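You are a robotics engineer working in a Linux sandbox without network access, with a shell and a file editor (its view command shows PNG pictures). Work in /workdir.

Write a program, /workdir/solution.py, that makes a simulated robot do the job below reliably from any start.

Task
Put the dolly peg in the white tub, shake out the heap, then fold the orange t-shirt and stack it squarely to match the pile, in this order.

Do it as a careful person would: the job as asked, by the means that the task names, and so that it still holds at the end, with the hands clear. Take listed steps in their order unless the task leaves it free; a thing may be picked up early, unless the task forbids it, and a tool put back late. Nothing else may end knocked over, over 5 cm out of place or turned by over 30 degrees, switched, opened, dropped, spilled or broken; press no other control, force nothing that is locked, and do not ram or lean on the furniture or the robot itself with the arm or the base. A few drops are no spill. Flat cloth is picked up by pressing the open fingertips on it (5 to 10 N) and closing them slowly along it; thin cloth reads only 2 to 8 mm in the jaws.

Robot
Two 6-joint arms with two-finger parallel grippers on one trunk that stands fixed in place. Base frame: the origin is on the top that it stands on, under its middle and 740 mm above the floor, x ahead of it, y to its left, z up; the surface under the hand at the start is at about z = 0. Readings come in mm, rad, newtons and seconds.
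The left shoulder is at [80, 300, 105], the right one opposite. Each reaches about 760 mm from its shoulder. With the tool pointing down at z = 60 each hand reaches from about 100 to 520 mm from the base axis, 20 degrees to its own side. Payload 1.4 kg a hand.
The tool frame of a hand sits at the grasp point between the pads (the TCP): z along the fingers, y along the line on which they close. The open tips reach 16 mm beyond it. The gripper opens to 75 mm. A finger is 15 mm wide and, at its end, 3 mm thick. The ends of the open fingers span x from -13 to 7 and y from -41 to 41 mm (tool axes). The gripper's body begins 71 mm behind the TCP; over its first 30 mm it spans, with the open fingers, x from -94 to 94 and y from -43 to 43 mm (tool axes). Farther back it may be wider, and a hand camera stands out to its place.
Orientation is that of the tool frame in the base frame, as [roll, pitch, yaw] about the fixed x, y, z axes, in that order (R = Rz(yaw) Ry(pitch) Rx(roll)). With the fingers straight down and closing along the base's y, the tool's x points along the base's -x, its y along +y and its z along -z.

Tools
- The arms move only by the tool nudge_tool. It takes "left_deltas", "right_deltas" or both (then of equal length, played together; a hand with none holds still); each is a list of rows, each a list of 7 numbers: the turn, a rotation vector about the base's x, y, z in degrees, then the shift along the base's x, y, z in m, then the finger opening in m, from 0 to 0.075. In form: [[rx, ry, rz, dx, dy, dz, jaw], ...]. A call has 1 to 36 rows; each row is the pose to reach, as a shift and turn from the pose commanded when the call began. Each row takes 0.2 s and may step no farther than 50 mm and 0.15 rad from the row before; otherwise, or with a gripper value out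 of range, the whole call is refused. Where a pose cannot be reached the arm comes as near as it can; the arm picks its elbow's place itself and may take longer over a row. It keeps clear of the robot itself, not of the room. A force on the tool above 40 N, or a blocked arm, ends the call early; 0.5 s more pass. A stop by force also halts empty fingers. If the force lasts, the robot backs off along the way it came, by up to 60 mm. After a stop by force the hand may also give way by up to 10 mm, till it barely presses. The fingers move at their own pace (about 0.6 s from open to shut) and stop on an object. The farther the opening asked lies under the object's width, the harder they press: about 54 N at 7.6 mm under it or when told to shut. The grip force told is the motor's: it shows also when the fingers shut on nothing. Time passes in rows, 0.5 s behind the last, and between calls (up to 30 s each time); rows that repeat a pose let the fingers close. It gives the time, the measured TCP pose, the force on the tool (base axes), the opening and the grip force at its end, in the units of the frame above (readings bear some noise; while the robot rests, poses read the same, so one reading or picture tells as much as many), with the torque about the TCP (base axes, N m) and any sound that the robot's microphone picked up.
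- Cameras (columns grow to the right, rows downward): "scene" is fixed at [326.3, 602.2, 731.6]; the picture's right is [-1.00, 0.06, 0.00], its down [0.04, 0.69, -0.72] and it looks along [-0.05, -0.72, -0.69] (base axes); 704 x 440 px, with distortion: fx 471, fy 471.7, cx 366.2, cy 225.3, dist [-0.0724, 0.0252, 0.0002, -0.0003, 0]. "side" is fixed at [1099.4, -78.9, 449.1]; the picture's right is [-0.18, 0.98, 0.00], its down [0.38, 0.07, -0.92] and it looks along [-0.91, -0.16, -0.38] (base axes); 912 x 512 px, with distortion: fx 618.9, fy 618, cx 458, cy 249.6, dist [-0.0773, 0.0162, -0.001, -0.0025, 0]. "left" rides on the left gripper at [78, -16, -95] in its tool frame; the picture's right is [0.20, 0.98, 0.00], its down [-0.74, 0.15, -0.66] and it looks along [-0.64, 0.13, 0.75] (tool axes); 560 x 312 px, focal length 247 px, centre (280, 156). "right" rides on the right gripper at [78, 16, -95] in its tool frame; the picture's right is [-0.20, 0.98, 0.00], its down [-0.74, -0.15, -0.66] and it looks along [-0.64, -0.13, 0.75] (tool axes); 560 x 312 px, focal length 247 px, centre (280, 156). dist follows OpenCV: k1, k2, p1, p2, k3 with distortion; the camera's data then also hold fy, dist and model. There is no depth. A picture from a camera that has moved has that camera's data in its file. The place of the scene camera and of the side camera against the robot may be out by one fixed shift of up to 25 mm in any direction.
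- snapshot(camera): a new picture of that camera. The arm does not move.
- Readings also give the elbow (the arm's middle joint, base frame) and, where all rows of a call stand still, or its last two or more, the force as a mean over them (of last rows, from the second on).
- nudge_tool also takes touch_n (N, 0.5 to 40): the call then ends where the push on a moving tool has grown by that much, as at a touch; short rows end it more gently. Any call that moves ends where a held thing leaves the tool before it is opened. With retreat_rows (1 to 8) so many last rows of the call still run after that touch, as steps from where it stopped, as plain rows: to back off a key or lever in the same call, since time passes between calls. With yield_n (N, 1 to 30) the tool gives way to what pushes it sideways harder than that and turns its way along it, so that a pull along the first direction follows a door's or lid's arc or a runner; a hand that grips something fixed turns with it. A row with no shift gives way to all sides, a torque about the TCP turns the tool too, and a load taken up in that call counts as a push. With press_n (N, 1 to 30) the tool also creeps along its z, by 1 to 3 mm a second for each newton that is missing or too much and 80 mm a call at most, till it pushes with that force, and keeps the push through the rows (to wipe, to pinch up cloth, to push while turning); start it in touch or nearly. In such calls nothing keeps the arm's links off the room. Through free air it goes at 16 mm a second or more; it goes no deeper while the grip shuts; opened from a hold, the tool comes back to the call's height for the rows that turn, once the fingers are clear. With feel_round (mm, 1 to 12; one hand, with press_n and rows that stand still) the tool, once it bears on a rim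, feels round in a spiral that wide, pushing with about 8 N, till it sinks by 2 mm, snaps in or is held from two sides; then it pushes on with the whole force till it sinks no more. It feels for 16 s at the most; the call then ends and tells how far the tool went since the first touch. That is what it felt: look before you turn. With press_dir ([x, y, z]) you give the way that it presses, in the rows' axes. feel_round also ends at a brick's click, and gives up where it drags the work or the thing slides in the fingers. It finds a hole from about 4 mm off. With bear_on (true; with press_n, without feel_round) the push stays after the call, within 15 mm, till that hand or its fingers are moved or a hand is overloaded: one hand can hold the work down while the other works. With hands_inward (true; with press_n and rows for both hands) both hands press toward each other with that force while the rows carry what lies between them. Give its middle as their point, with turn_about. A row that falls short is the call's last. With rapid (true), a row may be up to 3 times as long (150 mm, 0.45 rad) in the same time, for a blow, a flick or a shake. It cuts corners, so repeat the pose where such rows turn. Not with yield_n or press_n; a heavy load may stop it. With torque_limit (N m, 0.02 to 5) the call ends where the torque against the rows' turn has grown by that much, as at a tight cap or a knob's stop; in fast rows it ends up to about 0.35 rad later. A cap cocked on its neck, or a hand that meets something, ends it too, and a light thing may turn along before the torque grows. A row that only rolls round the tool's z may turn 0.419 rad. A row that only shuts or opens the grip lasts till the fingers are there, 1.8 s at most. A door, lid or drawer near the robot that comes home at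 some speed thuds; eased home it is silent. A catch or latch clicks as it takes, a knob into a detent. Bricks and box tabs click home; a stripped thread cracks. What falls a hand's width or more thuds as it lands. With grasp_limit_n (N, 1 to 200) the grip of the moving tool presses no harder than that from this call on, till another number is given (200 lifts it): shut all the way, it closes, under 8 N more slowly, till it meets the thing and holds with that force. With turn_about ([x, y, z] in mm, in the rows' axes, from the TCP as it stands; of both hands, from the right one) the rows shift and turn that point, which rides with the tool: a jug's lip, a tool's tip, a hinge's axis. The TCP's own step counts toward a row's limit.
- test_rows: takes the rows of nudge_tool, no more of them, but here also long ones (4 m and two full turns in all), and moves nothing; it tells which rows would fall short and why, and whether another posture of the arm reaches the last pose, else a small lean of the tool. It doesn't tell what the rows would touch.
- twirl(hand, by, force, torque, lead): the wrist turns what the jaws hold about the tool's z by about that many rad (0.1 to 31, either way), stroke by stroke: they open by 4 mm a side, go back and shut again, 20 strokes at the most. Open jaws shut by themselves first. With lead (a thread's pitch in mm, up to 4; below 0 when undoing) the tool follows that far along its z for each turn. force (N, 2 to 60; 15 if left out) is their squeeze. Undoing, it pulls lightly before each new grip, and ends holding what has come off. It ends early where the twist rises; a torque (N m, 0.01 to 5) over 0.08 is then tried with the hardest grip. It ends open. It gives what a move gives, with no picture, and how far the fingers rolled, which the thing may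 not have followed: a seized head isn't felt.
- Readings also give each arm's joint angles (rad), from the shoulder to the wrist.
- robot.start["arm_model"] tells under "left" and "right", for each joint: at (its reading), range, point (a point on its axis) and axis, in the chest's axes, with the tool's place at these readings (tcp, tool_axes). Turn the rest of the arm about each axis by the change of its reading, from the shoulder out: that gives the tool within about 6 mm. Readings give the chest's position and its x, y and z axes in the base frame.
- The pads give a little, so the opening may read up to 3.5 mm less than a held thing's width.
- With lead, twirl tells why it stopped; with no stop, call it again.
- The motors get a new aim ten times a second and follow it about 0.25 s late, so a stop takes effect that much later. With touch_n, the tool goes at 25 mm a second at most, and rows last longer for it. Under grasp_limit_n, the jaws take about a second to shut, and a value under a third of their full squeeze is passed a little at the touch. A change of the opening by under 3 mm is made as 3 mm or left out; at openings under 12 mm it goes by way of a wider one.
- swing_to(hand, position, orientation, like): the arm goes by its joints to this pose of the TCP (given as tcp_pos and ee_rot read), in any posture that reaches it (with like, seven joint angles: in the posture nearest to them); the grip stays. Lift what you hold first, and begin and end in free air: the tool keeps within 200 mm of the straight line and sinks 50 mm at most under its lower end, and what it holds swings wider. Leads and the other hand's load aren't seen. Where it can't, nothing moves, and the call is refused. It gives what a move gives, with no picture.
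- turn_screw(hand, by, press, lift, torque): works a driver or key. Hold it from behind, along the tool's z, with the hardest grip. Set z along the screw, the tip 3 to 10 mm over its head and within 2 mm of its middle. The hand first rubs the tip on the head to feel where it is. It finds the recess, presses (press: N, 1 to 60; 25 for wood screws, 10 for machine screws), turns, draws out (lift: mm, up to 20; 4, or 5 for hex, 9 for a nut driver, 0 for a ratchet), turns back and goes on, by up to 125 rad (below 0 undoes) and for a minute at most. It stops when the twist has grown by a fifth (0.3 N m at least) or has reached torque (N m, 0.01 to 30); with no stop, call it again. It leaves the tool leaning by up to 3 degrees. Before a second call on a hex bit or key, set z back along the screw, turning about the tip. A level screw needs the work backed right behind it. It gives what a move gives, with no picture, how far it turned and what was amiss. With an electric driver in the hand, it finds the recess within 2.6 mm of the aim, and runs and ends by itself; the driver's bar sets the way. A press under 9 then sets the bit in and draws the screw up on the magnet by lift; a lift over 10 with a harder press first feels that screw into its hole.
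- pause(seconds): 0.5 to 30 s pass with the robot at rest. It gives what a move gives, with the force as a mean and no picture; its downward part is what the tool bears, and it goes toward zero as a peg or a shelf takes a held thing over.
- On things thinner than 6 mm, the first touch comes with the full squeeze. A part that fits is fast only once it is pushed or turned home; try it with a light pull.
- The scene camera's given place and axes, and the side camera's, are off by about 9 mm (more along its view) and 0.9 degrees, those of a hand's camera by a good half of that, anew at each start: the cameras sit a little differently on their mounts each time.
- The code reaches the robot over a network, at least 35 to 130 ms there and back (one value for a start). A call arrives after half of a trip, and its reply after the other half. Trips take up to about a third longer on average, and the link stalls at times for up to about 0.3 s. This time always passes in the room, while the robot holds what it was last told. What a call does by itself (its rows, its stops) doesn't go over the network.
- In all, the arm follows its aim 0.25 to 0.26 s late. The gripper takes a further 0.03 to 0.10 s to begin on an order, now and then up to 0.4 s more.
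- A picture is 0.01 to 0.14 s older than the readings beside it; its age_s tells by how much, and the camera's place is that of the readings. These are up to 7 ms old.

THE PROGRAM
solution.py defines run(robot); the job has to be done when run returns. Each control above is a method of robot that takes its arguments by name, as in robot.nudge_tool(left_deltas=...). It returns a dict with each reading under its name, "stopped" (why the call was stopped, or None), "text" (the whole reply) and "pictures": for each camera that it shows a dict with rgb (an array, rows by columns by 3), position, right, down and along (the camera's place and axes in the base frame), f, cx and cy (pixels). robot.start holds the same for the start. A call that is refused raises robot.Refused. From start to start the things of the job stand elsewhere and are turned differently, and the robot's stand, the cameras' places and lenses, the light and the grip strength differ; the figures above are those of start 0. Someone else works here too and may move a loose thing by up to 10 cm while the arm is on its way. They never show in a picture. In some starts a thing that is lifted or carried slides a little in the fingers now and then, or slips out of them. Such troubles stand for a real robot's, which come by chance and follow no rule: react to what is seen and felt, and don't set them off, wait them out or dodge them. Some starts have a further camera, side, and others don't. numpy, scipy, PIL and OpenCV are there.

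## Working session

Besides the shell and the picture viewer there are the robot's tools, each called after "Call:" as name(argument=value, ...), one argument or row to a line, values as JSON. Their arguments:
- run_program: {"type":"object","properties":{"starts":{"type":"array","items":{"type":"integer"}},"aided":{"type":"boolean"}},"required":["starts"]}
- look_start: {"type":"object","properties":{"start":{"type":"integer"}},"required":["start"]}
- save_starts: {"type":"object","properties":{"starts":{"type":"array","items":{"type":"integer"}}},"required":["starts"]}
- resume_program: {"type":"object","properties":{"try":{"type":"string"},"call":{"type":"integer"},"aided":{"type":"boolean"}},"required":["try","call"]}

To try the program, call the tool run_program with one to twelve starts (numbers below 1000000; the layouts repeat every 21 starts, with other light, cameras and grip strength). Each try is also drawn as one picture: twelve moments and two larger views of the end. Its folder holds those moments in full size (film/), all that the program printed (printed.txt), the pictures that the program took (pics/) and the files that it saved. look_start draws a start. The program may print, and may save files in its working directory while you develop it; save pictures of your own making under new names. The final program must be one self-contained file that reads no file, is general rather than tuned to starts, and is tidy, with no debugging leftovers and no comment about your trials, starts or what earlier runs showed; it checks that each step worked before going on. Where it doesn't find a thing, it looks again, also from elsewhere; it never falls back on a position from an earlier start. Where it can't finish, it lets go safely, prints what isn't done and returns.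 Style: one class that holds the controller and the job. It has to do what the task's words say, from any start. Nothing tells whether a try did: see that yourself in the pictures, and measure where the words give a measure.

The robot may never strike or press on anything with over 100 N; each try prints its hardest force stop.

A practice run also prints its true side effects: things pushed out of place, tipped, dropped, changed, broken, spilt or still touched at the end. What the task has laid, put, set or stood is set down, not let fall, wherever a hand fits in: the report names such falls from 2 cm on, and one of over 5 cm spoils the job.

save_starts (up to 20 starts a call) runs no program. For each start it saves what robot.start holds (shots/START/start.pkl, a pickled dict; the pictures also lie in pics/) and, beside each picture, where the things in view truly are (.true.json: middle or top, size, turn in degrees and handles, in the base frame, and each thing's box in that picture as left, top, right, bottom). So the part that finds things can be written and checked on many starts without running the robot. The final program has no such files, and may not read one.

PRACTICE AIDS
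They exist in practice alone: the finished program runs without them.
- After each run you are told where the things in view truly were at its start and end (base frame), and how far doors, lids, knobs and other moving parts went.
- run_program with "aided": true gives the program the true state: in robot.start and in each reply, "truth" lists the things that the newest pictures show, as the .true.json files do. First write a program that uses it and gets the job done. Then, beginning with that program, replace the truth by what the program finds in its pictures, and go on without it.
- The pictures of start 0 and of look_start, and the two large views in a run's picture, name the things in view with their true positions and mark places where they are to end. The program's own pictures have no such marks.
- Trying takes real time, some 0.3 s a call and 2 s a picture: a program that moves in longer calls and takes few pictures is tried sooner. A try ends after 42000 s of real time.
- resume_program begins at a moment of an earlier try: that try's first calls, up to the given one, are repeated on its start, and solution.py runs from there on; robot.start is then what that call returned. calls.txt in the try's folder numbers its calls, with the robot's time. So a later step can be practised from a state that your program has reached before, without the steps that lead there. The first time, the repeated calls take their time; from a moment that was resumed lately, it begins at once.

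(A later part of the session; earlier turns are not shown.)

```bash
cd /workdir; cat src/00_head.py src/10_kin.py src/20_motion.py
```

```text
"""Peg into the tub, then shake out, fold and stack the t-shirt. Units are mm and rad."""
import re

import cv2
import numpy as np
from scipy.ndimage import map_coordinates
from scipy.optimize import least_squares
from scipy.spatial.transform import Rotation

PI = np.pi
UP = np.array([0.0, 0.0, 1.0])
HANDS = ('left', 'right')
SIDE = {'left': 1, 'right': -1}

# Arm geometry.
BASE_X, BASE_Y, SHOULDER_R, SHOULDER_Z = 60.0, 300.0, 20.0, 105.0
UPPER_ARM, FOREARM, BEND, WRIST, HAND, HAND_OFFSET = 264.0, 252.3, 0.2402, 74.4, 165.9, 44.0
LOW = np.array([-2.583, -1.535, 0.035, -1.535, 0.035, -2.059])
HIGH = np.array([3.019, 2.059, 3.054, 1.535, 3.106, 2.059])
FRICTION = np.radians([0.35, 0.85, 1.0, 1.5, 0.95, 0.8])
STIFFNESS = np.array([80, 80, 80, 10, 10, 10]) * 1000.0
TIP, CLEAR = 16.0, 40.0
BODY = np.array([[94, y, z] for y in (-30, 30) for z in (-107, -83)]
                + [[x, y, -71] for x in (-94, 20) for y in (-43, 43)]
                + [[-94, y, -240] for y in (-35, 35)], float)
# Balls (x, y, z, radius) that fill the gripper, the wrist, the forearm and the upper arm, each in its own axes.
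BALLS = [np.array(part, float) for part in (
    [[-4, 0, -7, 18], [-30, 0, -48, 24], [-44, 32, -84, 18], [-44, -36, -84, 18], [-88, 0, -82, 24],
     [-44, 0, -132, 28], [117, -24, -110, 19], [60, -14, -126, 10], [15, -10, -145, 10]],
    [[0, 0, 0, 30], [-45, 0, 0, 28], [-87, 0, -5, 32], [0, 0, -72, 40]],
    [[0, 0, -67, 34], [0, 0, -130, 37], [0, 0, -185, 38], [10, 0, -250, 58]],
    [[0, 0, 170, 45], [0, 0, 90, 45], [0, 0, 0, 55]])]
RADII = np.concatenate(BALLS)[:, 3]
# The same with the room that the hand and the wrist need from their own upper arm.
PADDED = RADII[:13] + np.where(np.arange(13) == 6, 2, 32)
MAST = np.array([[-5.0, 0, 35, 60], [-20, 0, 130, 45], [BASE_X, BASE_Y, 40, 55], [BASE_X, -BASE_Y, 40, 55]])

# Hand cameras.
FOCAL, CENTRE = 247.0, np.array([280.0, 156.0])
APEX = np.array([6.0, 0.0, TIP])
MAT = np.array([112.0, 131.0, 113.0])

# Postures from which a hand's camera overlooks the table; both arms share those for calibration.
SURVEY = [{'left': [-0.39, -0.36, 1.64, 1.32, 0.69, 1.92], 'right': [0.08, -0.07, 1.52, 1.4, 0.57, 1.9]},
          {'left': [-0.16, -0.04, 1.35, 1.37, 1.04, 1.36], 'right': [-0.13, -0.2, 1.51, 1.38, 1.03, 1.35]},
          {'left': [0.41, -0.04, 1.67, 1.36, 0.98, 1.23], 'right': [0.41, 0.37, 1.25, 0.95, 1.08, 1.4]}]
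PARK = [-0.4, -0.5, 1.4, 1.45, 1.57, 0.0]
CALIBRATION = [[0.29, 0.10, 1.45, 1.40, 1.71, -0.67], [0.89, -0.49, 2.14, 1.16, 2.60, -1.70],
               [0.55, 0.55, 0.90, 1.24, 2.34, -1.84], [0.27, -0.15, 1.72, 1.32, 1.22, 0.49],
               [-0.17, -0.26, 1.86, 1.39, 1.25, 1.66], [-0.41, -0.31, 2.01, 1.28, 0.51, 1.82]]

# The table top: roughly its right, left and near edges, and the grid of its map.
TABLE = np.array([-415.0, 398.0, -55.0])
CELL, ORIGIN, GRID = 2.0, np.array([0.0, -420.0]), (420, 500)
# The line (y) along which the shirt is laid out.
MIDDLE = 45.0
# The force (N) with which the fingertips are pressed on cloth, beyond the joints' friction.
PINCH = 5.0
# The pile: its height, how its weight spreads, how far off it can be pressed, and with what force (N).
PILE, GYRATION, REACH, PRESS = 42.0, 105.0, 712.0, 11.0
# How far the pile is moved in one stroke, and how far before it a push begins.
STROKE, STANDOFF = 110.0, 42.0
# The tub's height, and where it and the pile stand while the shirt is stacked.
TUB = 45.0
TUB_ASIDE = {'centre': np.array([225.0, -348.0]), 'along': 0.0}
PILE_NEAR = {'centre': np.array([425.0, -178.0]), 'along': PI / 2}


class Mishap(RuntimeError):
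    """A step went wrong in a way that a new look and a new try may mend."""


class Job:
    """The controller of the two arms and the job that they do."""

    def __init__(self, robot):
        self.robot, self.state = robot, robot.start
        self.error = {h: np.zeros(12) for h in HANDS}
        self.table = np.append(TABLE, 0.0)
        self.command = {h: self.reading(h) for h in HANDS}
        self.goal = {h: self.reading(h) for h in HANDS}
        self.lead = {h: np.zeros(6) for h in HANDS}
        self.jaw = {h: 75.0 for h in HANDS}
        self.adrift = set()
        self.fingers, self.balance = {}, {h: np.ones(3) for h in HANDS}
        self.blocks, self.depth = {}, 0.0

    # ---- Kinematics ----

    @staticmethod
    def forward(hand, q):
        """Tool position and axes for joint angles (any number of sets)."""
        s, q = SIDE[hand], np.asarray(q, float)
        yaw, fore, lean = -s * q[..., 0], q[..., 1] + q[..., 2] - BEND, q[..., 1:4].sum(-1)
        r = SHOULDER_R + UPPER_ARM * np.sin(q[..., 1]) + FOREARM * np.sin(fore) + WRIST * np.sin(lean)
        z = SHOULDER_Z + UPPER_ARM * np.cos(q[..., 1]) + FOREARM * np.cos(fore) + WRIST * np.cos(lean)
        axes = Job.euler('ZYX', yaw, lean, s * (PI / 2 - q[..., 4])) @ Job.euler('ZYX', -s * q[..., 5], 0, 0)
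        wrist = np.stack([BASE_X + r * np.cos(yaw), s * BASE_Y + r * np.sin(yaw), z], -1)
        return wrist + axes @ [HAND_OFFSET, 0, HAND], axes

    @staticmethod
    def inverse(hand, point, axes):
        """Joint angles for tool poses, and how far each stays from the limits."""
        s = SIDE[hand]
        w = point - axes @ [HAND_OFFSET, 0, HAND] - [BASE_X, s * BASE_Y, SHOULDER_Z]
        yaw = np.arctan2(w[..., 1], w[..., 0])
        cos, sin = np.cos(yaw)[..., None], np.sin(yaw)[..., None]
        ahead = cos * axes[..., 0, :] + sin * axes[..., 1, :]
        across = cos * axes[..., 1, :] - sin * axes[..., 0, :]
        lean = (np.arctan2(ahead[..., 2], axes[..., 2, 2]) + PI / 4) % (2 * PI) - PI / 4
        r = np.hypot(w[..., 0], w[..., 1]) - SHOULDER_R - WRIST * np.sin(lean)
        z = w[..., 2] - WRIST * np.cos(lean)
        stretch = (r * r + z * z - UPPER_ARM ** 2 - FOREARM ** 2) / (2 * UPPER_ARM * FOREARM)
        elbow = np.arccos(np.clip(stretch, -1, 1))
        shoulder = np.arctan2(r, z) - np.arctan2(FOREARM * np.sin(elbow), UPPER_ARM + FOREARM * np.cos(elbow))
        q = np.stack([-s * yaw, shoulder, elbow + BEND, lean - shoulder - elbow - BEND,
                      PI / 2 + s * np.arcsin(np.clip(across[..., 2], -1, 1)),
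                      -s * np.arctan2(across[..., 0], across[..., 1])], -1)
        bent = np.where(stretch > 1, 10 * (1 - stretch), elbow) - 0.2
        return q, np.minimum(np.minimum(q - LOW, HIGH - q).min(-1), bent)

    @staticmethod
    def euler(order, *angles):
        angles = np.stack(np.broadcast_arrays(*angles), -1)
        return Rotation.from_euler(order, angles.reshape(-1, 3)).as_matrix().reshape(angles.shape + (3,))

    @staticmethod
    def tool(heading, pitch=0.0, roll=0.0):
        """Fingers down with the camera toward heading; pitch points them away from the camera."""
        return Job.euler('ZYX', heading + PI, PI - pitch, roll)

    @staticmethod
    def unit(angle):
        return np.array([np.cos(angle), np.sin(angle)])

    @staticmethod
    def heading(vector):
        return np.arctan2(vector[1], vector[0])

    @staticmethod
    def wrap(angle):
        return (angle + PI) % (2 * PI) - PI

    def balls(self, hand, q):
        """Centres of the balls that fill an arm."""
        s, q = SIDE[hand], np.asarray(q, float)
        point, axes = self.forward(hand, q)
        links = [self.euler('ZYX', -s * q[..., 0], lean, 0)
                 for lean in (q[..., 1:4].sum(-1), q[..., 1] + q[..., 2] - BEND, q[..., 1])]
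        wrist = point - axes @ [HAND_OFFSET, 0, HAND]
        fourth = wrist - WRIST * links[0][..., 2]
        shoulder = fourth - FOREARM * links[1][..., 2] - UPPER_ARM * links[2][..., 2]
        return np.concatenate([origin[..., None, :] + (part[:, :3] * [1, s, 1]) @ np.swapaxes(frame, -1, -2)
                               for part, origin, frame in zip(BALLS, (point, wrist, fourth, shoulder), (axes, *links))], -2)

    @staticmethod
    def gap(first, second, first_radii=RADII, second_radii=RADII):
        apart = np.linalg.norm(first[..., :, None, :] - second[..., None, :, :], axis=-1)
        return (apart - first_radii[:, None] - second_radii).min((-1, -2))

    def headroom(self, balls, radii):
        """The least distance of sets of balls from the things that stand on the table."""
        least = np.full(balls.shape[:-2], 100.0)
        for block in self.blocks.values():
            inside = (balls - np.append(block['centre'], 0)) @ self.euler('ZYX', block['along'], 0, 0)
            beyond = abs(inside) - [block['length'] / 2, block['width'] / 2, block['height']]
            apart = np.linalg.norm(np.maximum(beyond, 0), axis=-1) + np.minimum(beyond.max(-1), 0)
            least = np.minimum(least, (apart - radii).min(-1))
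        return least

    def crowding(self, q):
        """By how much postures come too near to the robot itself and to the things on the table."""
        balls = {h: self.balls(h, q[h]) for h in q}
        short = sum(np.maximum(-self.gap(b[..., :13, :], b[..., -3:, :], PADDED, RADII[-3:]), 0)
                    + np.maximum(20 - self.gap(b[..., :13, :], MAST[:, :3], RADII[:13], MAST[:, 3]), 0)
                    + np.maximum(12 - self.headroom(b[..., 1:13, :], RADII[1:13]), 0) for b in balls.values())
        both = [balls[h] if h in q else self.balls(h, self.goal[h]) for h in HANDS]
        return short + np.maximum(CLEAR - self.gap(*both), 0)

    def postures(self, points, wanted, near=None, level=False, floor=10.0, ahead=0.0):
        """Joint angles that bring hands to points, clear of each other, with tools nearest to the wanted axes.

        With near, they keep close to those angles; with level, the two fingertips of a hand are equally high;
        with ahead, the points lie that far beyond the grasp points.
        """
        rng = np.random.default_rng(0)

        def rate(hand, axes):
            point = points[hand] - ahead * axes[..., 2]
            q, margin = self.inverse(hand, point, axes)
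            cost = ((axes - wanted[hand]) ** 2).sum((1, 2)) + 100 * np.maximum(0.12 - margin, 0)
            cost += 0.3 * np.maximum(floor - (point[:, 2:] + axes[:, 2] @ BODY.T).min(1), 0)
            cost += 150 * level * axes[:, 2, 1] ** 2
            return q, cost if near is None else cost + 0.2 * ((q - near[hand]) ** 2).sum(1)

        best = {}
        for hand in points:
            tries = np.concatenate([wanted[hand][None], Rotation.random(3000, random_state=1).as_matrix()])
            best[hand] = tries[np.argsort(rate(hand, tries)[1])[:4]]
        for spread in (0.35, 0.25, 0.15, 0.1, 0.05, 0.03, 0.015):
            tries, q, cost = {}, {}, 0
            for hand in points:
                turns = rng.normal(0, spread, (4, 150, 3)) * (rng.random((4, 150, 1)) < 0.75)
                turns[:, 0] = 0
                tries[hand] = Rotation.from_rotvec(turns.reshape(-1, 3)).as_matrix() @ np.repeat(best[hand], 150, 0)
                q[hand], own = rate(hand, tries[hand])
                cost = cost + own
            order = np.argsort(cost + 0.06 * self.crowding(q))
            best = {h: tries[h][order[:4]] for h in points}
        for hand in points:
            if self.inverse(hand, points[hand] - ahead * best[hand][0][:, 2], best[hand][0])[1] < 0:
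                raise Mishap(f'the {hand} hand does not reach {np.round(points[hand])}')
        return {h: q[h][order[0]] for h in points}

    def posture(self, hand, point, wanted, **options):
        return self.postures({hand: np.asarray(point, float)}, {hand: wanted}, **options)[hand]

    # ---- Motion ----

    def reading(self, hand):
        return np.delete(np.array(self.state[hand + '_joint angles'], float), 2)

    def joints(self, hand):
        return self.reading(hand) + self.error[hand][:6]

    def place(self, hand):
        """Where the tool is."""
        return self.forward(hand, self.joints(hand))[0]

    def tips(self, hand):
        """Where the fingertips are."""
        point, axes = self.forward(hand, self.joints(hand))
        return point + TIP * axes[:, 2]

    def aim(self, hand):
        """The pose that the tool was last sent to."""
        return self.forward(hand, self.goal[hand])

    def width(self, hand):
        return self.state[hand + '_grip_width']

    def send(self, commands, jaws, **options):
        """Plays rows of joint commands and openings; goes on after a row that falls only a little short."""
        rows, rapid = {}, False
        for hand, q in commands.items():
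            points, axes = self.forward(hand, np.vstack([self.command[hand], q]))
            turns = Rotation.from_matrix(axes @ axes[0].T)
            steps = np.linalg.norm(np.diff(points, axis=0), axis=1)
            rapid |= bool(steps.max() > 49.5 or (turns[1:] * turns[:-1].inv()).magnitude().max() > 0.148)
            rows[hand + '_deltas'] = np.c_[turns[1:].as_rotvec(degrees=True), (points[1:] - points[0]) / 1000,
                                           np.asarray(jaws[hand]) / 1000].round(7).tolist()
        self.state = self.robot.nudge_tool(**rows, **options, rapid=rapid)
        text, count = self.state['text'], len(q)
        ended = re.search(r'(?:stopped in|as the arm can:) row (\d+)', text)
        played = min(int(ended[1]), count) if ended else count
        for hand, q in commands.items():
            self.command[hand], self.jaw[hand] = q[played - 1], jaws[hand][played - 1]
        if not ended and not self.state['stopped']:
            return
        self.adrift.update(commands)
        short = np.array(re.findall(r'short by ([\d.]+) mm and ([\d.]+) rad', text), float)
        if self.state['stopped'] or not len(short) or (short > [12, 0.15]).any():
            for hand in HANDS if self.state['stopped'] else commands:
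                if self.state['stopped']:
                    self.command[hand] = self.reading(hand)
                self.goal[hand], self.lead[hand] = self.command[hand] + self.error[hand][:6], np.zeros(6)
            raise Mishap('a move was cut short')
        if played < count:
            self.send({h: q[played:] for h, q in commands.items()}, {h: j[played:] for h, j in jaws.items()}, **options)

    def move(self, ways, jaws=None, step=30.0, hold=0, rows=1):
        """Leads the hands together through their postures, commanding ahead of the joints' friction."""
        paths = {h: [self.goal[h]] for h in ways}
        for leg in zip(*(np.reshape(way, (-1, 6)) for way in ways.values())):
            count = rows
            for hand, q in zip(ways, leg):
                points, axes = self.forward(hand, np.linspace(paths[hand][-1], q, 9))
                turn = Rotation.from_matrix(axes[1:] @ axes[:-1].transpose(0, 2, 1)).magnitude().max()
                shift = np.linalg.norm(np.diff(points, axis=0), axis=1).max()
                count = max(count, int(np.ceil(8 * shift / step)), int(np.ceil(8 * turn / min(0.1 + step / 400, 0.33))))
            for hand, q in zip(ways, leg):
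                paths[hand] += list(np.linspace(paths[hand][-1], q, count + 1)[1:])
        commands, openings = {}, {}
        for hand, path in paths.items():
            jaw = (jaws or {}).get(hand, self.jaw[hand])
            openings[hand] = [*np.linspace(self.jaw[hand], jaw, len(path))[1:], *[jaw] * hold]
            commands[hand] = []
            for q in path[1:] + path[-1:] * hold:
                self.lead[hand] = np.clip(self.lead[hand] + 3 * (q - self.goal[hand]), -FRICTION, FRICTION)
                self.goal[hand] = q
                commands[hand].append(self.joint_command(hand))
        for first in range(0, len(commands[hand]), 36):
            part = slice(first, first + 36)
            self.send({h: commands[h][part] for h in ways}, {h: openings[h][part] for h in ways})

    def joint_command(self, hand):
        q = self.goal[hand] - self.error[hand][:6] + self.lead[hand]
        return np.clip(q, LOW + [0, 0, BEND + 0.05, 0, 0, 0] + 0.01, HIGH - 0.01)

    def settle(self, hands, within=3.0):
        """Takes out what friction has left of the way to the goal."""
        hands = [h for h in hands if np.linalg.norm(self.place(h) - self.aim(h)[0]) > within]
        for hand in hands:
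            miss, pull = self.goal[hand] - self.joints(hand), self.command[hand] - self.reading(hand)
            ahead = np.sign(miss) * np.clip(pull * np.sign(miss), FRICTION, 2 * FRICTION)
            self.lead[hand] = np.where(abs(miss) < 0.003, pull - miss, ahead)
        if hands:
            self.send({h: [self.joint_command(h)] for h in hands}, {h: [self.jaw[h]] for h in hands})

    def shifted(self, shifts, postures=None):
        """Postures (the last goals, unless others are given) with the tools moved by shifts."""
        postures, points, axes, moved = postures or self.goal, {}, {}, {}
        for hand, shift in shifts.items():
            point, axes[hand] = self.forward(hand, postures[hand])
            points[hand] = point + shift
            moved[hand], margin = self.inverse(hand, points[hand], axes[hand])
            if margin < 0.05:
                del moved[hand]
        if len(moved) == len(shifts) and (self.crowding(moved) < 8 or max(s[2] for s in shifts.values()) < 0):
            return moved
        return self.postures(points, axes, near=postures)

    def touch_down(self, postures, depth):
        """Goes to postures and from there gently down by a depth."""
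        ways = {}
        for hand, q in postures.items():
            point, axes = self.forward(hand, q)
            ways[hand] = [q, *self.inverse(hand, point - np.outer([0.4, 0.7, 1], depth * UP), axes)[0]]
        self.move(ways, step=22, hold=1)

    def load(self, hand, q, force):
        """How far the joints' command must lie beyond a posture for the tool to push with a force."""
        point, axes = self.forward(hand, q + np.r_[np.zeros((1, 6)), 1e-3 * np.eye(6)])
        tips = point + TIP * axes[..., 2]
        return (tips[1:] - tips[0]) / 1e-3 @ force / STIFFNESS

    def set_jaws(self, jaws):
        self.send({h: [self.command[h]] for h in jaws}, {h: [jaw] for h, jaw in jaws.items()})

    def rise(self, hands, height=170.0):
        """Lifts hands straight up to a height."""
        low = {h: (height - self.aim(h)[0][2]) * UP for h in hands if self.aim(h)[0][2] < height - 5}
        if low:
            self.move(self.shifted(low), step=60)

    def withdraw(self):
        """Lifts both hands clear of the work."""
        for _ in range(3):
            try:
                self.rise(HANDS)
                break
            except Mishap:
                pass
        for hand in list(self.adrift):
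            self.regain(hand)

    def travel(self, postures, jaws=None, hold=0):
        """Moves through free air, and takes the way up again where it is cut short."""
        for step in (90, 45, 30):
            try:
                return self.move(postures, jaws, step=step, hold=hold)
            except Mishap:
                self.withdraw()
        raise RuntimeError('an arm is stuck')

    def regain(self, hand):
        """Sets the command anew after a move that was cut short, since rows count from the command."""
        point, axes = self.forward(hand, self.command[hand])
        try:
            self.state = self.robot.swing_to(hand=hand, position=point.tolist(),
                                             orientation=Rotation.from_matrix(axes).as_euler('xyz').tolist())
            self.adrift.discard(hand)
        except self.robot.Refused:
            pass
```

```bash
cd /workdir; cat src/80_pile.py src/90_job.py dev/full.py dev/base.py
```

```text
    # ---- The pile ----

    def find_pile(self, views, known=None):
        """The pile, with the heading of its collar: near to that of a known one, else away from the star on its top."""
        known = known or {'colours': ['blue'], 'height': PILE, 'along': None}
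        collar = known['along']
        for outline in self.outlines(self.chart(views, known['colours'], known['height'] - 8), 15000):
            pile = self.box(outline)
            if 200 < pile['length'] < 320 and 165 < pile['width'] < 270:
                inside = cv2.fillConvexPoly(np.zeros(GRID, np.uint8), np.int32((cv2.convexHull(outline) - ORIGIN) / CELL), 1)
                star = np.argwhere((self.chart(views, ['white'], PILE) > 0.5) & (cv2.erode(inside, np.ones((15, 15))) > 0))
                if collar is None and len(star) > 50:
                    collar = self.heading(pile['centre'] - ORIGIN - CELL * star.mean(0)[::-1])
                if collar is not None:
                    return {**known, **pile, 'along': collar + self.wrap(4 * (pile['along'] - collar)) / 4}
        return None

    def look_at_pile(self, pile):
        self.blocks['pile'] = pile
        self.blocks['pile'] = self.search('pile', lambda views: self.find_pile(views, pile), pile['centre'])
        return self.blocks['pile']

    def plan_drag(self, pile, goal):
        """The way of a fingertip on the pile's top that draws it toward a goal, following like a trailer.

        Points in the plane are complex numbers here.
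        """
        step = complex(*(goal['centre'] - pile['centre']))
        step *= min(1, STROKE / abs(step)) / 4
        a, b = np.mgrid[-1:1:21j, -1:1:21j].reshape(2, -1)
        grip = a * (pile['length'] / 2 - 48) + 1j * b * (pile['width'] / 2 - 38)
        turn, way = np.full(len(grip), pile['along']), []
        for count in range(5):
            arm = grip * np.exp(1j * turn)
            way.append(complex(*pile['centre']) + count * step + arm)
            turn = turn + (count < 4) * (arm.conj() * step).imag / GYRATION ** 2
        over = abs(way[0] - complex(BASE_X, -BASE_Y)) - REACH
        cost = (90 * abs(self.wrap(turn - goal['along'])) + 3 * np.maximum(abs(a), abs(b)) ** 4 + 0.02 * abs(grip)
                + 5 * np.maximum(over, 0) + 0.3 * np.maximum(over + 60, 0))
        way = np.array(way)[:, cost.argmin()]
        return np.c_[way.real, way.imag]

    def drag(self, pile, goal):
        """Draws the pile one stroke toward a goal, with the shut fingers pressed steeply on its top; gives how far they went."""
        way, height = self.plan_drag(pile, goal), pile['height'] - 4
        axes = self.euler('ZYZ', self.heading(way[0] - [BASE_X, -BASE_Y]), PI / 2 + 1.1, 1.9)

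        def at(point, above=0.0):
            return self.posture('right', np.append(point, height + above), axes, ahead=TIP, floor=20.0)

        on, force = [at(point) for point in way], PRESS * np.append(0.5 * self.unit(self.heading(way[-1] - way[0])), -1)
        self.move({'right': [at(way[0], 110), at(way[0], 40)]}, {'right': 0.0}, step=90, hold=1)
        self.move({'right': [at(way[0], 12), on[0], on[0] + self.load('right', on[0], -PRESS * UP)]}, step=16, hold=1)
        if abs(self.tips('right')[2] - height) > 14:
            raise Mishap('the fingers have come down on something else')
        self.move({'right': [q + self.load('right', q, force) for q in on]}, step=14, hold=1)
        self.move({'right': [on[-1], at(way[-1], 25)]})
        return way[-1] - way[0]

    def plan_shove(self, pile, goal):
        """The way of a fingertip on the pile's near side that pushes it toward a goal, and that side's inward heading."""
        rest = goal['centre'] - pile['centre']
        distance, half = np.linalg.norm(rest), goal['width'] / 2
        length = min(STROKE, distance)
        shift, along = rest * length / distance, np.interp(distance - length, [40, 240], [goal['along'], self.heading(rest) + PI / 2])
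        twist = np.clip(self.wrap(along - pile['along']), -length / 350, length / 350)
        inward = pile['along'] + twist / 2 - PI / 2
        aside = -(GYRATION ** 2 * twist + half * shift @ self.unit(inward + PI / 2)) / max(shift @ self.unit(inward), 1)
        gone = np.r_[-STANDOFF, -18, np.linspace(5, length, 2 + int(length / 30))]
        part = np.maximum(gone, 0) / length
        turn = pile['along'] + part * twist
        way = np.outer(shift, part) + np.clip(aside, -75, 75) * self.unit(turn) + (half - np.minimum(gone, 0)) * self.unit(turn + PI / 2)
        return pile['centre'] + way.T, inward

    def shove(self, pile, goal):
        """Pushes the lowest shirt one stroke toward a goal, in short moves that each make up for what the last has missed.

        The fingertips keep just off the table, where they would jam. Gives how far they went.
        """
        way, inward = self.plan_shove(pile, goal)
        heading = inward + np.clip(self.heading(way[-1] - [BASE_X, -BASE_Y]) - inward, -0.3, 0.3)
        axes, miss = self.euler('ZYZ', heading, PI / 2 + 1.05, 1.8), np.zeros(3)

        def at(point):
            return self.posture('right', point, axes, ahead=TIP, floor=20.0)

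        self.move({'right': [at(np.append(way[0], z)) for z in (140, 50)]}, {'right': 0.0}, step=90, hold=1)
        for count, point in enumerate(np.c_[way, np.full(len(way), self.P['low'])]):
            q = at(point + miss)
            self.move({'right': q + (count > 1) * self.load('right', q, np.append(self.P['push'] * self.unit(inward), 0))}, step=12)
            miss = np.clip(miss + (point - self.tips('right')) * [0.8, 0.8, 0.6 * (count < 2)], -20, 20)
        self.move({'right': at(point + np.append(-28 * self.unit(inward), 14))})
        return way[-1] - way[2]

    def stroke(self, move, pile, goal):
        """Makes one stroke on the pile; gives it as it is seen afterwards."""
        del self.blocks['pile']
        try:
            pile = {**pile, 'centre': pile['centre'] + move(pile, goal)}
        except Mishap:
            pass
        return self.look_at_pile(pile)

    def fetch_pile(self, pile, goal):
        """Draws the pile to where both hands reach over it."""
        for _ in range(8):
            if np.linalg.norm(goal['centre'] - pile['centre']) < 24:
                break
            pile = self.stroke(self.drag, pile, goal)
        return pile

    def return_pile(self, pile, home):
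        """Pushes the pile back to its place."""
        goal = {**home, 'along': home['along'] - np.clip(home['along'] - PI / 2, -0.12, 0.12)}
        for _ in range(10):
            if (goal['centre'] - pile['centre']) @ self.unit(pile['along'] - PI / 2) < 14:
                break
            pile = self.stroke(self.shove, pile, goal)
        return pile

    # ---- The job ----

    def attempt(self, step, *arguments):
        """Does a step on the shirt's outline; after a mishap, lets go, looks anew and grasps a little deeper."""
        for depth in (0.0, 7.0, 12.0):
            self.depth = depth
            try:
                return step(self.cloth(self.survey()), *arguments)
            except Mishap:
                self.put_down()
        raise Mishap('the shirt keeps escaping the fingers')

    def stack(self, home):
        """Brings the pile within reach of both hands, past the tub, lets the shirt down on it and puts both back."""
        tub = self.blocks['tub']
        self.travel({'left': PARK})
        self.carry_tub(TUB_ASIDE)
        pile = self.fetch_pile(self.look_at_pile(home), PILE_NEAR)
        self.attempt(self.lay_on, pile)
        self.survey()
        self.travel({'left': PARK})
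        pile = self.look_at_pile({**pile, 'colours': ['blue', 'orange'], 'height': PILE + 24})
        self.return_pile(pile, home)
        self.carry_tub(tub)
import sys,traceback; sys.path.insert(0,'/workdir/dev')
from base import *
DEFAULT=dict(top=207,off=97,grip=(42.,26.),cross=0,turn=189,end=-80,pull=8,low=11,push=5)
class D(Dev):
    def lay_on(s,o,p):
        s.log('LAY',I(p['centre']),round(np.degrees(p['along']))); Job.lay_on(s,o,p); s.withdraw(); s.tell('laid')
    def release(s,*a,**k):
        s.log('RELEASE',s.n,sys._getframe(1).f_code.co_name); s.snap('scene'); Job.release(s,*a,**k)
    def hang(s,*a):
        r=Job.hang(s,*a); s.log('HUNG',s.n,sys._getframe(1).f_code.co_name,round(r)); return r
    def carry(s,*a,**k):
        Job.carry(s,*a,**k)
        if sys._getframe(1).f_code.co_name=='lay_on': s.snap('scene'); s.log('SHOT',s.n,'lay_on')
    def survey(s):
        if time.time()-s.t0>s.P.get('cap',4000): raise RuntimeError('dev time')
        v=Job.survey(s); s.log('LOOK',s.n,sys._getframe(1).f_code.co_name); s.snap('side'); s.shirt(); return v
    def measure(s,o):
        m=Job.measure(s,o); s.log('MEASURE',I(m['origin']),m['axes'][1],I([m['width'],m['length'],cv2.contourArea(o)])); return m
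    def carry_tub(s,g):
        s.log('TUB',I(g['centre']))
        try: Job.carry_tub(s,g)
        finally: s.tell('tub')
    def stroke(s,move,p,g):
        s.log('STROKE',move.__name__,'pile',I(p['centre']),round(np.degrees(p['along'])),I([p['length'],p['width']]))
        def m(*a):
            try: return move(*a)
            except Mishap as e: s.log('FAILED',e); print(s.n,e); raise
        try: return Job.stroke(s,m,p,g)
        finally: s.tell()
def run(robot):
    j=D(robot); j.P=dict(DEFAULT); j.P.update(variant()); j.log('P',j.P)
    try:
        j.calibrate(); j.put_peg_in_tub(); home=j.look_at_pile(j.search('pile',j.find_pile,V(700,-200))); j.home=j.blocks['pile']=home; j.log('HOME',I(home['centre']),round(np.degrees(home['along'])),I([home['length'],home['width']]))
        j.flatten(); j.attempt(j.halve)
        j.stack(home); j.tell('end')
    except Exception as e: print(j.n,repr(e)); j.log(traceback.format_exc()); j.snap('scene','side')
    j.store()
"""development wrapper: builds Job from src/, logs, stores state for resuming"""
import sys,glob,os,time,pickle,copy
sys.path.insert(0,'/workdir/dev')
SRC=''.join(open(f).read() for f in sorted(glob.glob('/workdir/src/*.py')))
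exec(compile(SRC,'job','exec'))
np.set_printoptions(precision=2,suppress=True,linewidth=200)
def I(v): return '('+','.join(str(int(round(float(a)))) for a in v)+')'
def V(*a): return np.array(a,float)
def startno(): return int(os.getcwd().split('start')[-1].split('_')[0])
def P(f): return pickle.load(open(f,'rb'))
class Tap:
    """counts and logs the robot's calls"""
    def __init__(s,robot,job): s.r=robot; s.job=job; s.start=robot.start; s.Refused=robot.Refused
    def __getattr__(s,name):
        def call(**kw):
            j=s.job; r=getattr(s.r,name)(**kw); j.n+=1; j.truth=r.get('truth') or j.truth
            if name!='nudge_tool': j.store()
            if name=='snapshot':
                c=kw['camera']; pic=dict(r['pictures'][c]); cv2.imwrite(f'p{j.n:03d}_{c}.png',pic['rgb'][...,::-1])
                pic.update(balance=j.balance.get(c),arms=[j.balls(h,j.joints(h)) for h in HANDS],cam=c,truth=r.get('truth'),error=copy.deepcopy(j.error),reading={h:j.reading(h) for h in HANDS},jaw={h:j.width(h) for h in HANDS}); pickle.dump(pic,open(f'p{j.n:03d}_{c}.pkl','wb'))
            elif name!='nudge_tool': j.log(f'[{j.n}] {name}',r['text'][:200].replace('\n',' '))
            return r
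        return call
class Dev(Job):
    SKIP=('robot','state','out','t0','hist','truth')
    def __init__(s,robot,resume=None):
        s.n=0; s.truth=robot.start.get('truth'); s.t0=time.time(); s.out=open('log.txt','w',buffering=1); s.hist={}; s.fresh=False
        Job.__init__(s,Tap(robot,s))
        if resume:
            s.__dict__.update(P(f'/workdir/runs/{resume[0]}/st{resume[1]:03d}.pkl'))
            s.n=resume[1]
    def store(s):
        d={k:v for k,v in s.__dict__.items() if k not in s.SKIP and k!='SKIP'}; pickle.dump(d,open(f'st{s.n:03d}.pkl','wb'))
    def log(s,*a): print(*a,file=s.out)
    def send(s,commands,jaws,**o):
        try: Job.send(s,commands,jaws,**o)
        finally: s.note(commands); s.store()
    def note(s,commands):
        r=s.state; f=sys._getframe(2); names=[]
        while f and len(names)<2:
            if f.f_code.co_name not in('move','<dictcomp>','run','g','carry'): names.append(f.f_code.co_name)
            if f.f_code.co_name=='run': break
            f=f.f_back
        txt=f"[{s.n}] {'<'.join(names)} t={r['time_s']:.0f}/{time.time()-s.t0:.0f} {r['stopped'] or ''}"
        for h in commands: txt+=f" |{h[0]} {I(Job.tips(s,h) if 'shove' in names or 'drag' in names else s.place(h))} e{I(s.place(h)-s.aim(h)[0])} F{I(r[h+'_contact_force'])} w={r[h+'_grip_width']}"
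        s.log(txt)
        for l in r['text'].split('\n'):
            if not l.startswith(('left_','right_','time_s','chest','left joints','right joints')): s.log('     >',l)
        with open('dyn.pkl','ab') as o: pickle.dump((s.n,{h:(s.command[h],s.reading(h),r[h+'_contact_force'],r[h+'_wrist_torque'],s.lead[h]) for h in commands}),o)
    def refind(s,h,spot,z):
        t=spot['tip'].copy()
        try: Job.refind(s,h,spot,z)
        finally: s.log('    refind',h,I(t),I(spot['tip']-t))
    def tell(s,what=''):
        T={}
        for c in ('scene','side'):
            s.snap(c); T.update({t['name']:t for t in s.truth or []})
        s.log('TRUE',what,*[f"{n.split()[1]} {I(t['centre'][:2])} {t['yaw']:.0f}" for n,t in T.items() if n.startswith(('folded','white tub'))],*[f"orange {' '.join(map(I,t['corners']))} neck {I(t['neck'])} own {' '.join(map(I,t['own_corners']))} top {t['top_z']}" for n,t in T.items() if n.startswith('orange')])
    def put_down(s): s.log('MISHAP',sys.exc_info()[1]); print(s.n,sys.exc_info()[1]); Job.put_down(s)
    def watch(s,*names):
        for name in names:
            def g(*a,name=name,f=getattr(s,name),**k):
                try: return f(*a,**k)
                finally: s.log('    after',name); s.snap('scene'); s.shirt()
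            setattr(s,name,g); s.SKIP=s.SKIP+(name,)
    def snap(s,*cams):
        for c in cams:
            try: s.robot.snapshot(camera=c)
            except s.robot.Refused: pass
    def shirt(s):
        for t in (s.truth or []):
            if t['name'].startswith('orange'): s.log('    own',*map(I,t['own_corners']),'neck',I(t['neck']),'open',t['lies_open'],'top',t['top_z'],'box',*map(I,t['corners'])); return t
def offline(run,call=None):
    j=Job.__new__(Job); f=sorted(glob.glob(f'/workdir/runs/{run}/st*.pkl'))[-1] if call is None else f'/workdir/runs/{run}/st{call:03d}.pkl'
    j.__dict__.update(P(f)); j.log=print; return j
def asview(f):
    p=P(f); h=p['cam']; return {'hand':h,'rgb':cv2.GaussianBlur(p['rgb'].astype(np.float32),(0,0),0.7)*np.float32(p.get('balance',1)),'reading':p['reading'][h],'shut':p['jaw'][h]<1,'truth':p['truth'],'arms':p.get('arms',[])}
def variant():
    """takes the next entry of /workdir/queue.txt"""
    import fcntl
    with open('/workdir/queue.txt','r+') as f:
        fcntl.flock(f,fcntl.LOCK_EX); l=f.read().strip().split('\n'); f.seek(0); f.truncate(); f.write('\n'.join(l[1:])+'\n')
    print(l[0]); return eval('dict('+l[0]+')')
```

```bash
cd /workdir; cat src/30_vision.py src/40_peg.py
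```

```text
    # ---- Cameras ----

    def view(self, hand):
        picture = self.robot.snapshot(camera=hand)['pictures'][hand]
        rgb = cv2.GaussianBlur(picture['rgb'].astype(np.float32), (0, 0), 0.7)
        return {'hand': hand, 'rgb': rgb * self.balance[hand], 'reading': self.reading(hand),
                'shut': self.width(hand) < 1, 'arms': [self.balls(h, self.joints(h)) for h in HANDS]}

    @staticmethod
    def mount(hand, error):
        """Place and axes (right, down, along) of a hand's camera in the tool frame."""
        s = SIDE[hand]
        axes = Job.euler('ZYX', PI / 2 - s * 0.2043, 0, 0) @ Job.euler('ZYX', 0, 0, -0.7168)
        return np.array([78, -16 * s, -95]) + error[9:12], Rotation.from_rotvec(error[6:9]).as_matrix() @ axes

    def camera(self, hand, reading, error):
        point, axes = self.forward(hand, reading + error[:6])
        shift, turn = self.mount(hand, error)
        return point + axes @ shift, axes @ turn

    def eye(self, view):
        return self.camera(view['hand'], view['reading'], self.error[view['hand']])

    def project(self, view, points):
        centre, axes = self.eye(view)
        seen = (points - centre) @ axes
        pixels = CENTRE + FOCAL * seen[..., :2] / np.maximum(seen[..., 2:], 1)
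        return np.where(seen[..., 2:] > 1, pixels, -1e4)

    @staticmethod
    def tint(rgb, plus, minus):
        return (rgb[..., plus] - rgb[..., minus]) / (rgb.sum(-1) + 30)

    def table_edges(self, view):
        """Two points (edge number, column, row) of each table edge that a view shows."""
        green, red = self.tint(view['rgb'], 1, 0), view['rgb'][..., 0]
        level, across, found = np.median(green[green > 0.02]), np.arange(-36, 36, 0.5), []
        (right, left, near), rng = TABLE, np.random.default_rng(0)
        for edge, (first, last, outward) in enumerate((((near, right, 0), (1100, right, 0), (0, -1, 0)),
                                                       ((near, left, 0), (1100, left, 0), (0, 1, 0)),
                                                       ((near, right, 0), (near, left, 0), (-1, 0, 0)))):
            points = np.linspace(first, last, 200)
            pixels = self.project(view, points)
            inside = (abs(pixels - CENTRE) < CENTRE + 25).all(1)
            if inside.sum() < 5:
                continue
            start, end = pixels[inside][[0, -1]]
            along = (end - start) / np.linalg.norm(end - start)
            normal = np.array([-along[1], along[0]])
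            normal *= np.sign(normal @ (self.project(view, points[inside][0] + outward) - start))
            steps = []
            for s in np.arange(0, np.linalg.norm(end - start), 4):
                scan = (start + s * along + across[:, None] * normal - 0.5).T[::-1]
                g, r = (map_coordinates(layer, scan, order=1, cval=np.nan) for layer in (green, red))
                for j in 12 + np.nonzero((g[12:-13] > 0.35 * level) & (g[13:-12] <= 0.35 * level))[0]:
                    if (g[j - 11:j - 4].min() > 0.5 * level and g[j + 5:j + 11].max() < -0.02
                            and r[j:j + 6].max() > r[j - 10:j - 5].mean() + 15):
                        rise = np.clip(np.diff(r[j - 4:j + 5]), 0, None) ** 2
                        steps.append((s, np.average(across[j - 4:j + 4] + 0.25, weights=rise)))
            if len(steps) < 12:
                continue
            s, off = np.array(steps).T
            pairs = [p for p in rng.choice(len(s), (60, 2)) if abs(s[p[0]] - s[p[1]]) > 15]
            fits = [abs(off - np.polyval(np.polyfit(s[p], off[p], 1), s)) < 1 for p in pairs]
            good = max(fits, key=np.sum, default=s < 0)
            if good.sum() >= 12:
                line = np.polyfit(s[good], off[good], 1)
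                for at in s[good].mean() + s[good].std() * np.array([-1, 1]):
                    found.append((edge, *(start + at * along + np.polyval(line, at) * normal)))
        return found

    def find_fingers(self, hand, views):
        """Keeps the outline of the shut fingers, which are dark in every view; gives their tip's pixel."""
        light = np.median([np.maximum(self.tint(v['rgb'], 1, 0) * 12, self.tint(v['rgb'], 0, 2) * 4)
                           for v in views], 0)
        _, labels = cv2.connectedComponents(cv2.morphologyEx(np.uint8(light < 0.45), cv2.MORPH_OPEN, np.ones((2, 2))))
        mask = labels == labels[280, 280]
        rows, columns = np.nonzero(mask[100:, 250:310])
        top = rows < rows.min() + 3
        self.fingers[hand] = cv2.dilate(np.uint8(mask), np.ones((9, 9))) > 0
        return np.array([250.5 + columns[top].mean(), 100.0 + rows.min()])

    def calibrate(self):
        """Finds the joints' offsets and the cameras' seats from the table's edges and the fingertips."""
        views = []
        self.move(self.shifted(dict.fromkeys(HANDS, 120 * UP)), dict.fromkeys(HANDS, 0.0), step=60)
        for postures in [dict.fromkeys(HANDS, q) for q in CALIBRATION] + SURVEY[:1]:
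            self.travel(postures, hold=3)
            views += [self.view(h) for h in HANDS]
        self.fit_calibration(views)

    def fit_calibration(self, views):
        tips, seen = {}, {}
        for hand in HANDS:
            own = [v for v in views if v['hand'] == hand]
            mat = np.median([np.nanmedian(self.from_above(v, v['rgb'])[40:380, 60:450], (0, 1)) for v in own], 0)
            self.balance[hand] = np.float32(MAT / mat)
            for v in own:
                v['rgb'] *= self.balance[hand]
            tips[hand] = self.find_fingers(hand, own)
            seen[hand] = np.array([[*v['reading'], *e] for v in own for e in self.table_edges(v)]).reshape(-1, 9)
        spread = np.r_[np.tile([0.012, 0.01, 0.012, 0.03, 0.03, 0.03, 0.006, 0.006, 0.006, 3, 3, 3], 2), 8, 8, 8, 0.01]

        def misses(x):
            table, turn, out = TABLE + x[24:27], self.euler('ZYX', x[27], 0, 0), []
            anchors = np.array([[0, table[0], 0], [0, table[1], 0], [table[2], 0, 0]]) @ turn.T
            for hand, error in zip(HANDS, x[:24].reshape(2, 12)):
                shift, axes = self.mount(hand, error)
                tip = (APEX - shift) @ axes
                out.append(CENTRE + FOCAL * tip[:2] / tip[2] - tips[hand])
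                edge = seen[hand][:, 6].astype(int)
                centre, axes = self.camera(hand, seen[hand][:, :6], error)
                line = np.einsum('nji,nj->ni', axes, np.cross(anchors[edge] - centre, turn.T[edge // 2]))
                out.append(((line[:, :2] * (seen[hand][:, 7:] - CENTRE)).sum(1) + FOCAL * line[:, 2])
                           / np.hypot(line[:, 0], line[:, 1]))
            return np.concatenate(out)

        x = np.zeros(28)
        for scale in (4.0, 0.7):
            x = least_squares(lambda y: np.r_[np.arcsinh(misses(y) / scale) * scale / 0.7, y / spread],
                              x, x_scale=spread).x
        self.error = dict(zip(HANDS, x[:24].reshape(2, 12)))
        self.table = np.append(TABLE + x[24:27], x[27])
        for hand in HANDS:
            self.goal[hand] = self.command[hand] - self.lead[hand] + self.error[hand][:6]
        return misses(x)

    def from_above(self, view, layer, height=3.0):
        """A layer of a view, drawn on the map's grid as if all lay at one height; NaN where it is unseen."""
        rows, columns = np.indices(GRID)
        points = np.dstack([ORIGIN[0] + CELL * columns, ORIGIN[1] + CELL * rows, np.full(GRID, height)])
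        pixels = np.float32(self.project(view, points) - 0.5)
        return cv2.remap(np.float32(layer), pixels[..., 0], pixels[..., 1], cv2.INTER_LINEAR, borderValue=(np.nan,) * 3)

    def hidden(self, view):
        """The pixels of a view that show the robot itself."""
        rgb, (centre, axes) = view['rgb'], self.eye(view)
        if view['shut']:
            mask = np.uint8(self.fingers[view['hand']])
        else:
            grey = (self.tint(rgb, 1, 0) < 0.03) & (abs(self.tint(rgb, 0, 2)) < 0.15) & (rgb.sum(2) < 330)
            _, labels = cv2.connectedComponents(cv2.morphologyEx(np.uint8(grey), cv2.MORPH_OPEN, np.ones((3, 3))))
            mask = cv2.dilate(np.uint8(np.isin(labels, labels[240:][labels[240:] > 0])), np.ones((7, 7)))
        for hand, balls in zip(HANDS, view['arms']):
            first = 13 if hand == view['hand'] else 0
            for ball, radius in zip(balls[first:], RADII[first:]):
                depth = (ball - centre) @ axes[:, 2]
                if depth > 0.5 * np.linalg.norm(ball - centre):
                    cv2.circle(mask, np.int32(self.project(view, ball)).tolist(), int(FOCAL * (radius + 12) / depth), 1, -1)
        return mask > 0

    def colours(self, view):
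        """Masks of a view for the mat, pale wood, the orange cloth, white and blue."""
        rgb = np.minimum(view['rgb'], 255 * self.balance[view['hand']].min())
        warm, green = self.tint(rgb, 0, 2), self.tint(rgb, 1, 0)
        mat = (green > 0.022) & (abs(warm) < 0.1)
        light = rgb.sum(2) / (np.median(rgb[mat].sum(1)) if mat.sum() > 3000 else 300)
        mat &= light < 1.45
        return {'mat': mat, 'wood': ~mat & (warm > 0.075) & (green > -0.115) & (light > 0.8), 'orange': (warm > 0.15) & (green < -0.01),
                'white': ~mat & (abs(warm) <= 0.075) & (light > 0.75), 'pale': (warm < 0.13) & (light > 1.15),
                'blue': (warm < -0.1) & (self.tint(rgb, 2, 1) > 0.04)}

    def chart(self, views, kinds, height=3.0):
        """Map of the table: 1 where the views show one of these colours, 0 where not, NaN where unseen."""
        rows, columns = np.indices(GRID)
        x, y = ORIGIN[0] + CELL * columns, ORIGIN[1] + CELL * rows
        total, weights = np.zeros(GRID), np.zeros(GRID)
        for view in views:
            colours, centre = self.colours(view), self.eye(view)[0]
            shown = np.where(self.hidden(view), np.nan, np.any([colours[k] for k in kinds], 0))
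            layer = self.from_above(view, shown, height)
            weight = np.isfinite(layer) / ((x - centre[0]) ** 2 + (y - centre[1]) ** 2 + centre[2] ** 2) ** 2
            total, weights = total + weight * np.nan_to_num(layer), weights + weight
        across = y - self.table[3] * x
        total[(across < self.table[0] + 14) | (across > self.table[1] - 14)] = 0
        return total / np.where(weights > 0, weights, np.nan)

    @staticmethod
    def outlines(chart, least=300.0):
        """Outlines (mm) of the patches of a map, the largest first."""
        found = cv2.findContours(np.uint8(chart > 0.5), cv2.RETR_EXTERNAL, cv2.CHAIN_APPROX_NONE)[0]
        found = [np.float32(ORIGIN + CELL * c[:, 0]) for c in found]
        return sorted((c for c in found if cv2.contourArea(c) > least), key=cv2.contourArea, reverse=True)

    def box(self, outline):
        """Centre, length, width and the heading of the long side of the least rectangle round an outline."""
        centre, (a, b), angle = cv2.minAreaRect(outline)
        along = (np.radians(angle) + (PI / 2 if b > a else 0)) % PI
        return {'centre': np.array(centre), 'length': max(a, b) + CELL, 'width': min(a, b) + CELL, 'along': along}

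    def overlook(self, hand, spot, height, pixel=(280, 70)):
        """A posture from which the camera looks steeply down on a spot and shows it at a pixel."""
        ray = np.append((np.array(pixel) - CENTRE) / FOCAL, 1)
        target, seed = np.append(spot, 0), np.array([0.0, 0.3, 1.2, 1.2, 1.1, 1.6])
        error, outward = np.append(np.zeros(6), self.error[hand][6:]), target - [BASE_X, SIDE[hand] * BASE_Y, 0]
        eye = target + height * UP + outward * max(290 / np.linalg.norm(outward) - 1, 0)

        def misses(q):
            centre, axes = self.camera(hand, q, error)
            sight = (target - centre) / np.linalg.norm(target - centre)
            return np.r_[(centre - eye) * [1, 1, 2], 900 * (axes @ ray / np.linalg.norm(ray) - sight),
                         25 * (q - seed)]

        return least_squares(misses, seed, bounds=(LOW + [0.15, 0.15, 0.65, 0.15, 0.15, 0.15], HIGH - 0.15)).x

    def survey(self):
        """Views of the working area from both hands."""
        self.withdraw()
        views = []
        for postures in SURVEY[::-1]:
            self.travel(postures, dict.fromkeys(HANDS, 0.0), hold=3)
            views += [self.view(h) for h in HANDS]
        return views

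    # ---- The peg and the tub ----

    def find_peg(self, views):
        """Of the slim wooden things, the one that lies nearest under the camera."""
        pegs = [self.box(outline) for outline in self.outlines(self.chart(views, ['wood'], 9.0))]
        pegs = [peg for peg in pegs if 70 < peg['length'] < 150 and peg['width'] < 34]
        return min(pegs, key=lambda peg: np.linalg.norm(peg['centre'] - self.eye(views[0])[0][:2]), default=None)

    def find_tub(self, views):
        white = cv2.morphologyEx(np.nan_to_num(self.chart(views, ['white'], 24.0)), cv2.MORPH_OPEN, np.ones((3, 3)))
        for outline in self.outlines(white, 3000):
            tub = self.box(outline)
            if 120 < tub['length'] < 190 and 85 < tub['width'] < 145 and cv2.contourArea(cv2.convexHull(outline)) > 11000:
                self.blocks['tub'] = {**tub, 'height': TUB}
                return tub
        return None

    def look_down(self, spot):
        """Views of a spot from the right hand, with the fingers to either side of it."""
        self.withdraw()
        views = []
        for pixel in ((150, 125), (410, 125)):
            posture = {'right': self.overlook('right', spot, 330.0, pixel)}
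            if not views or self.crowding(posture) == 0:
                self.travel(posture, {'right': 0.0}, hold=3)
                views.append(self.view('right'))
        return views

    def search(self, name, find, spot=None):
        """Looks for a thing where it was last seen, then over the table, and at last from right above it."""
        for spot in ([] if spot is None else [spot]) + [(x, y) for x in (500, 700, 300) for y in (-260, -60)]:
            thing = find(self.look_down(spot))
            if thing is not None and np.linalg.norm(thing['centre'] - spot) > 45:
                thing = find(self.look_down(thing['centre'])) or thing
            if thing is not None:
                return thing
        raise RuntimeError(f'the {name} was not found')

    def across(self, thing, height):
        """The right hand's posture at a height over a long thing, to close across it."""
        outward = self.heading(thing['centre'] - [BASE_X, -BASE_Y])
        heading = thing['along'] + PI * (np.cos(thing['along'] - outward) > 0.25)
        return self.posture('right', np.append(thing['centre'], height), self.tool(heading))

    def take_peg(self, peg):
        """Closes the right hand on the peg; gives the tool's height at the grasp, or None."""
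        self.move({'right': self.across(peg, 150.0)}, {'right': 75.0}, step=90)
        for _ in range(4):
            self.move({'right': self.across(peg, 100.0)}, hold=2)
            seen = self.find_peg([self.view('right')])
            if seen is None or np.linalg.norm(seen['centre'] - peg['centre']) > 120:
                return None
            moved, peg = np.linalg.norm(seen['centre'] - peg['centre']), seen
            if moved < 12:
                break
        self.move({'right': self.across(peg, 70.0)}, {'right': 36.0}, rows=2, hold=1)
        self.settle(['right'])
        self.touch_down({'right': self.across(peg, TIP + 14)}, 22.0)
        self.move(self.shifted({'right': (self.place('right')[2] + 2 - self.aim('right')[0][2]) * UP}))
        self.send({'right': [self.command['right']] * 3}, {'right': [0.0] * 3}, grasp_limit_n=25)
        height = self.place('right')[2]
        self.rise(['right'], 110.0)
        return height if 8 < self.width('right') < 24 else None

    def put_peg_in_tub(self):
        tub = self.search('tub', self.find_tub)
        peg = None
        for _ in range(5):
            peg = self.search('peg', self.find_peg, None if peg is None else peg['centre'])
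            if np.linalg.norm(peg['centre'] - tub['centre']) < 45:
                return tub
            height = self.take_peg(peg)
            if height is not None:
                tub = self.search('tub', self.find_tub, tub['centre'])
                self.move({'right': self.across(tub, 150.0)}, step=60)
                self.move({'right': self.across(tub, 95.0)})
                self.settle(['right'])
                if self.width('right') > 8:
                    self.touch_down({'right': self.across(tub, height + 18)}, 18.0)
                    self.set_jaws({'right': 30.0})
                    peg = tub
            self.rise(['right'])
            self.send({'right': [self.command['right']]}, {'right': [0.0]}, grasp_limit_n=200)
            tub = self.search('tub', self.find_tub, tub['centre'])
        raise RuntimeError('the peg did not get into the tub')

    def at_rim(self, tub, reach, height):
        """The right hand's posture with its fingertips at a height, astride the tub's left or far end."""
        end = (tub['along'] + PI / 4) % PI - PI / 4
        return self.posture('right', np.append(tub['centre'] + reach * self.unit(end), height), self.tool(end + PI / 2, 0.3),
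                            ahead=TIP)

    def carry_tub(self, goal):
        """Lifts the tub by its rim and sets it down at the pose of a goal."""
        for _ in range(4):
            tub = self.search('tub', self.find_tub, self.blocks['tub']['centre'])
            if np.linalg.norm(tub['centre'] - goal['centre']) < 25 and abs(np.sin(tub['along'] - goal['along'])) < 0.3:
                return
            reach = tub['length'] / 2 - 6
            del self.blocks['tub']
            try:
                self.move({'right': [self.at_rim(tub, reach, z) for z in (140, 70)]}, {'right': 48.0}, step=90, hold=1)
                self.settle(['right'])
                self.move({'right': self.at_rim(tub, reach, 27)}, step=16, hold=1)
                self.send({'right': [self.command['right']] * 3}, {'right': [0.0] * 3}, grasp_limit_n=18)
                if self.width('right') > 0.4:
                    way = (tub, 62), (goal, 62), (goal, 42)
                    self.move({'right': [self.at_rim(pose, reach, z) for pose, z in way]}, step=24)
                    self.move({'right': self.at_rim(goal, reach, 24)}, step=8, hold=1)
                    tub = {**tub, 'centre': goal['centre'], 'along': goal['along']}
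            except Mishap:
                pass
            self.send({'right': [self.command['right']] * 2}, {'right': [30.0] * 2}, grasp_limit_n=200)
            self.withdraw()
            self.blocks['tub'] = {**tub, 'height': TUB}
        raise RuntimeError('the tub could not be moved')
```

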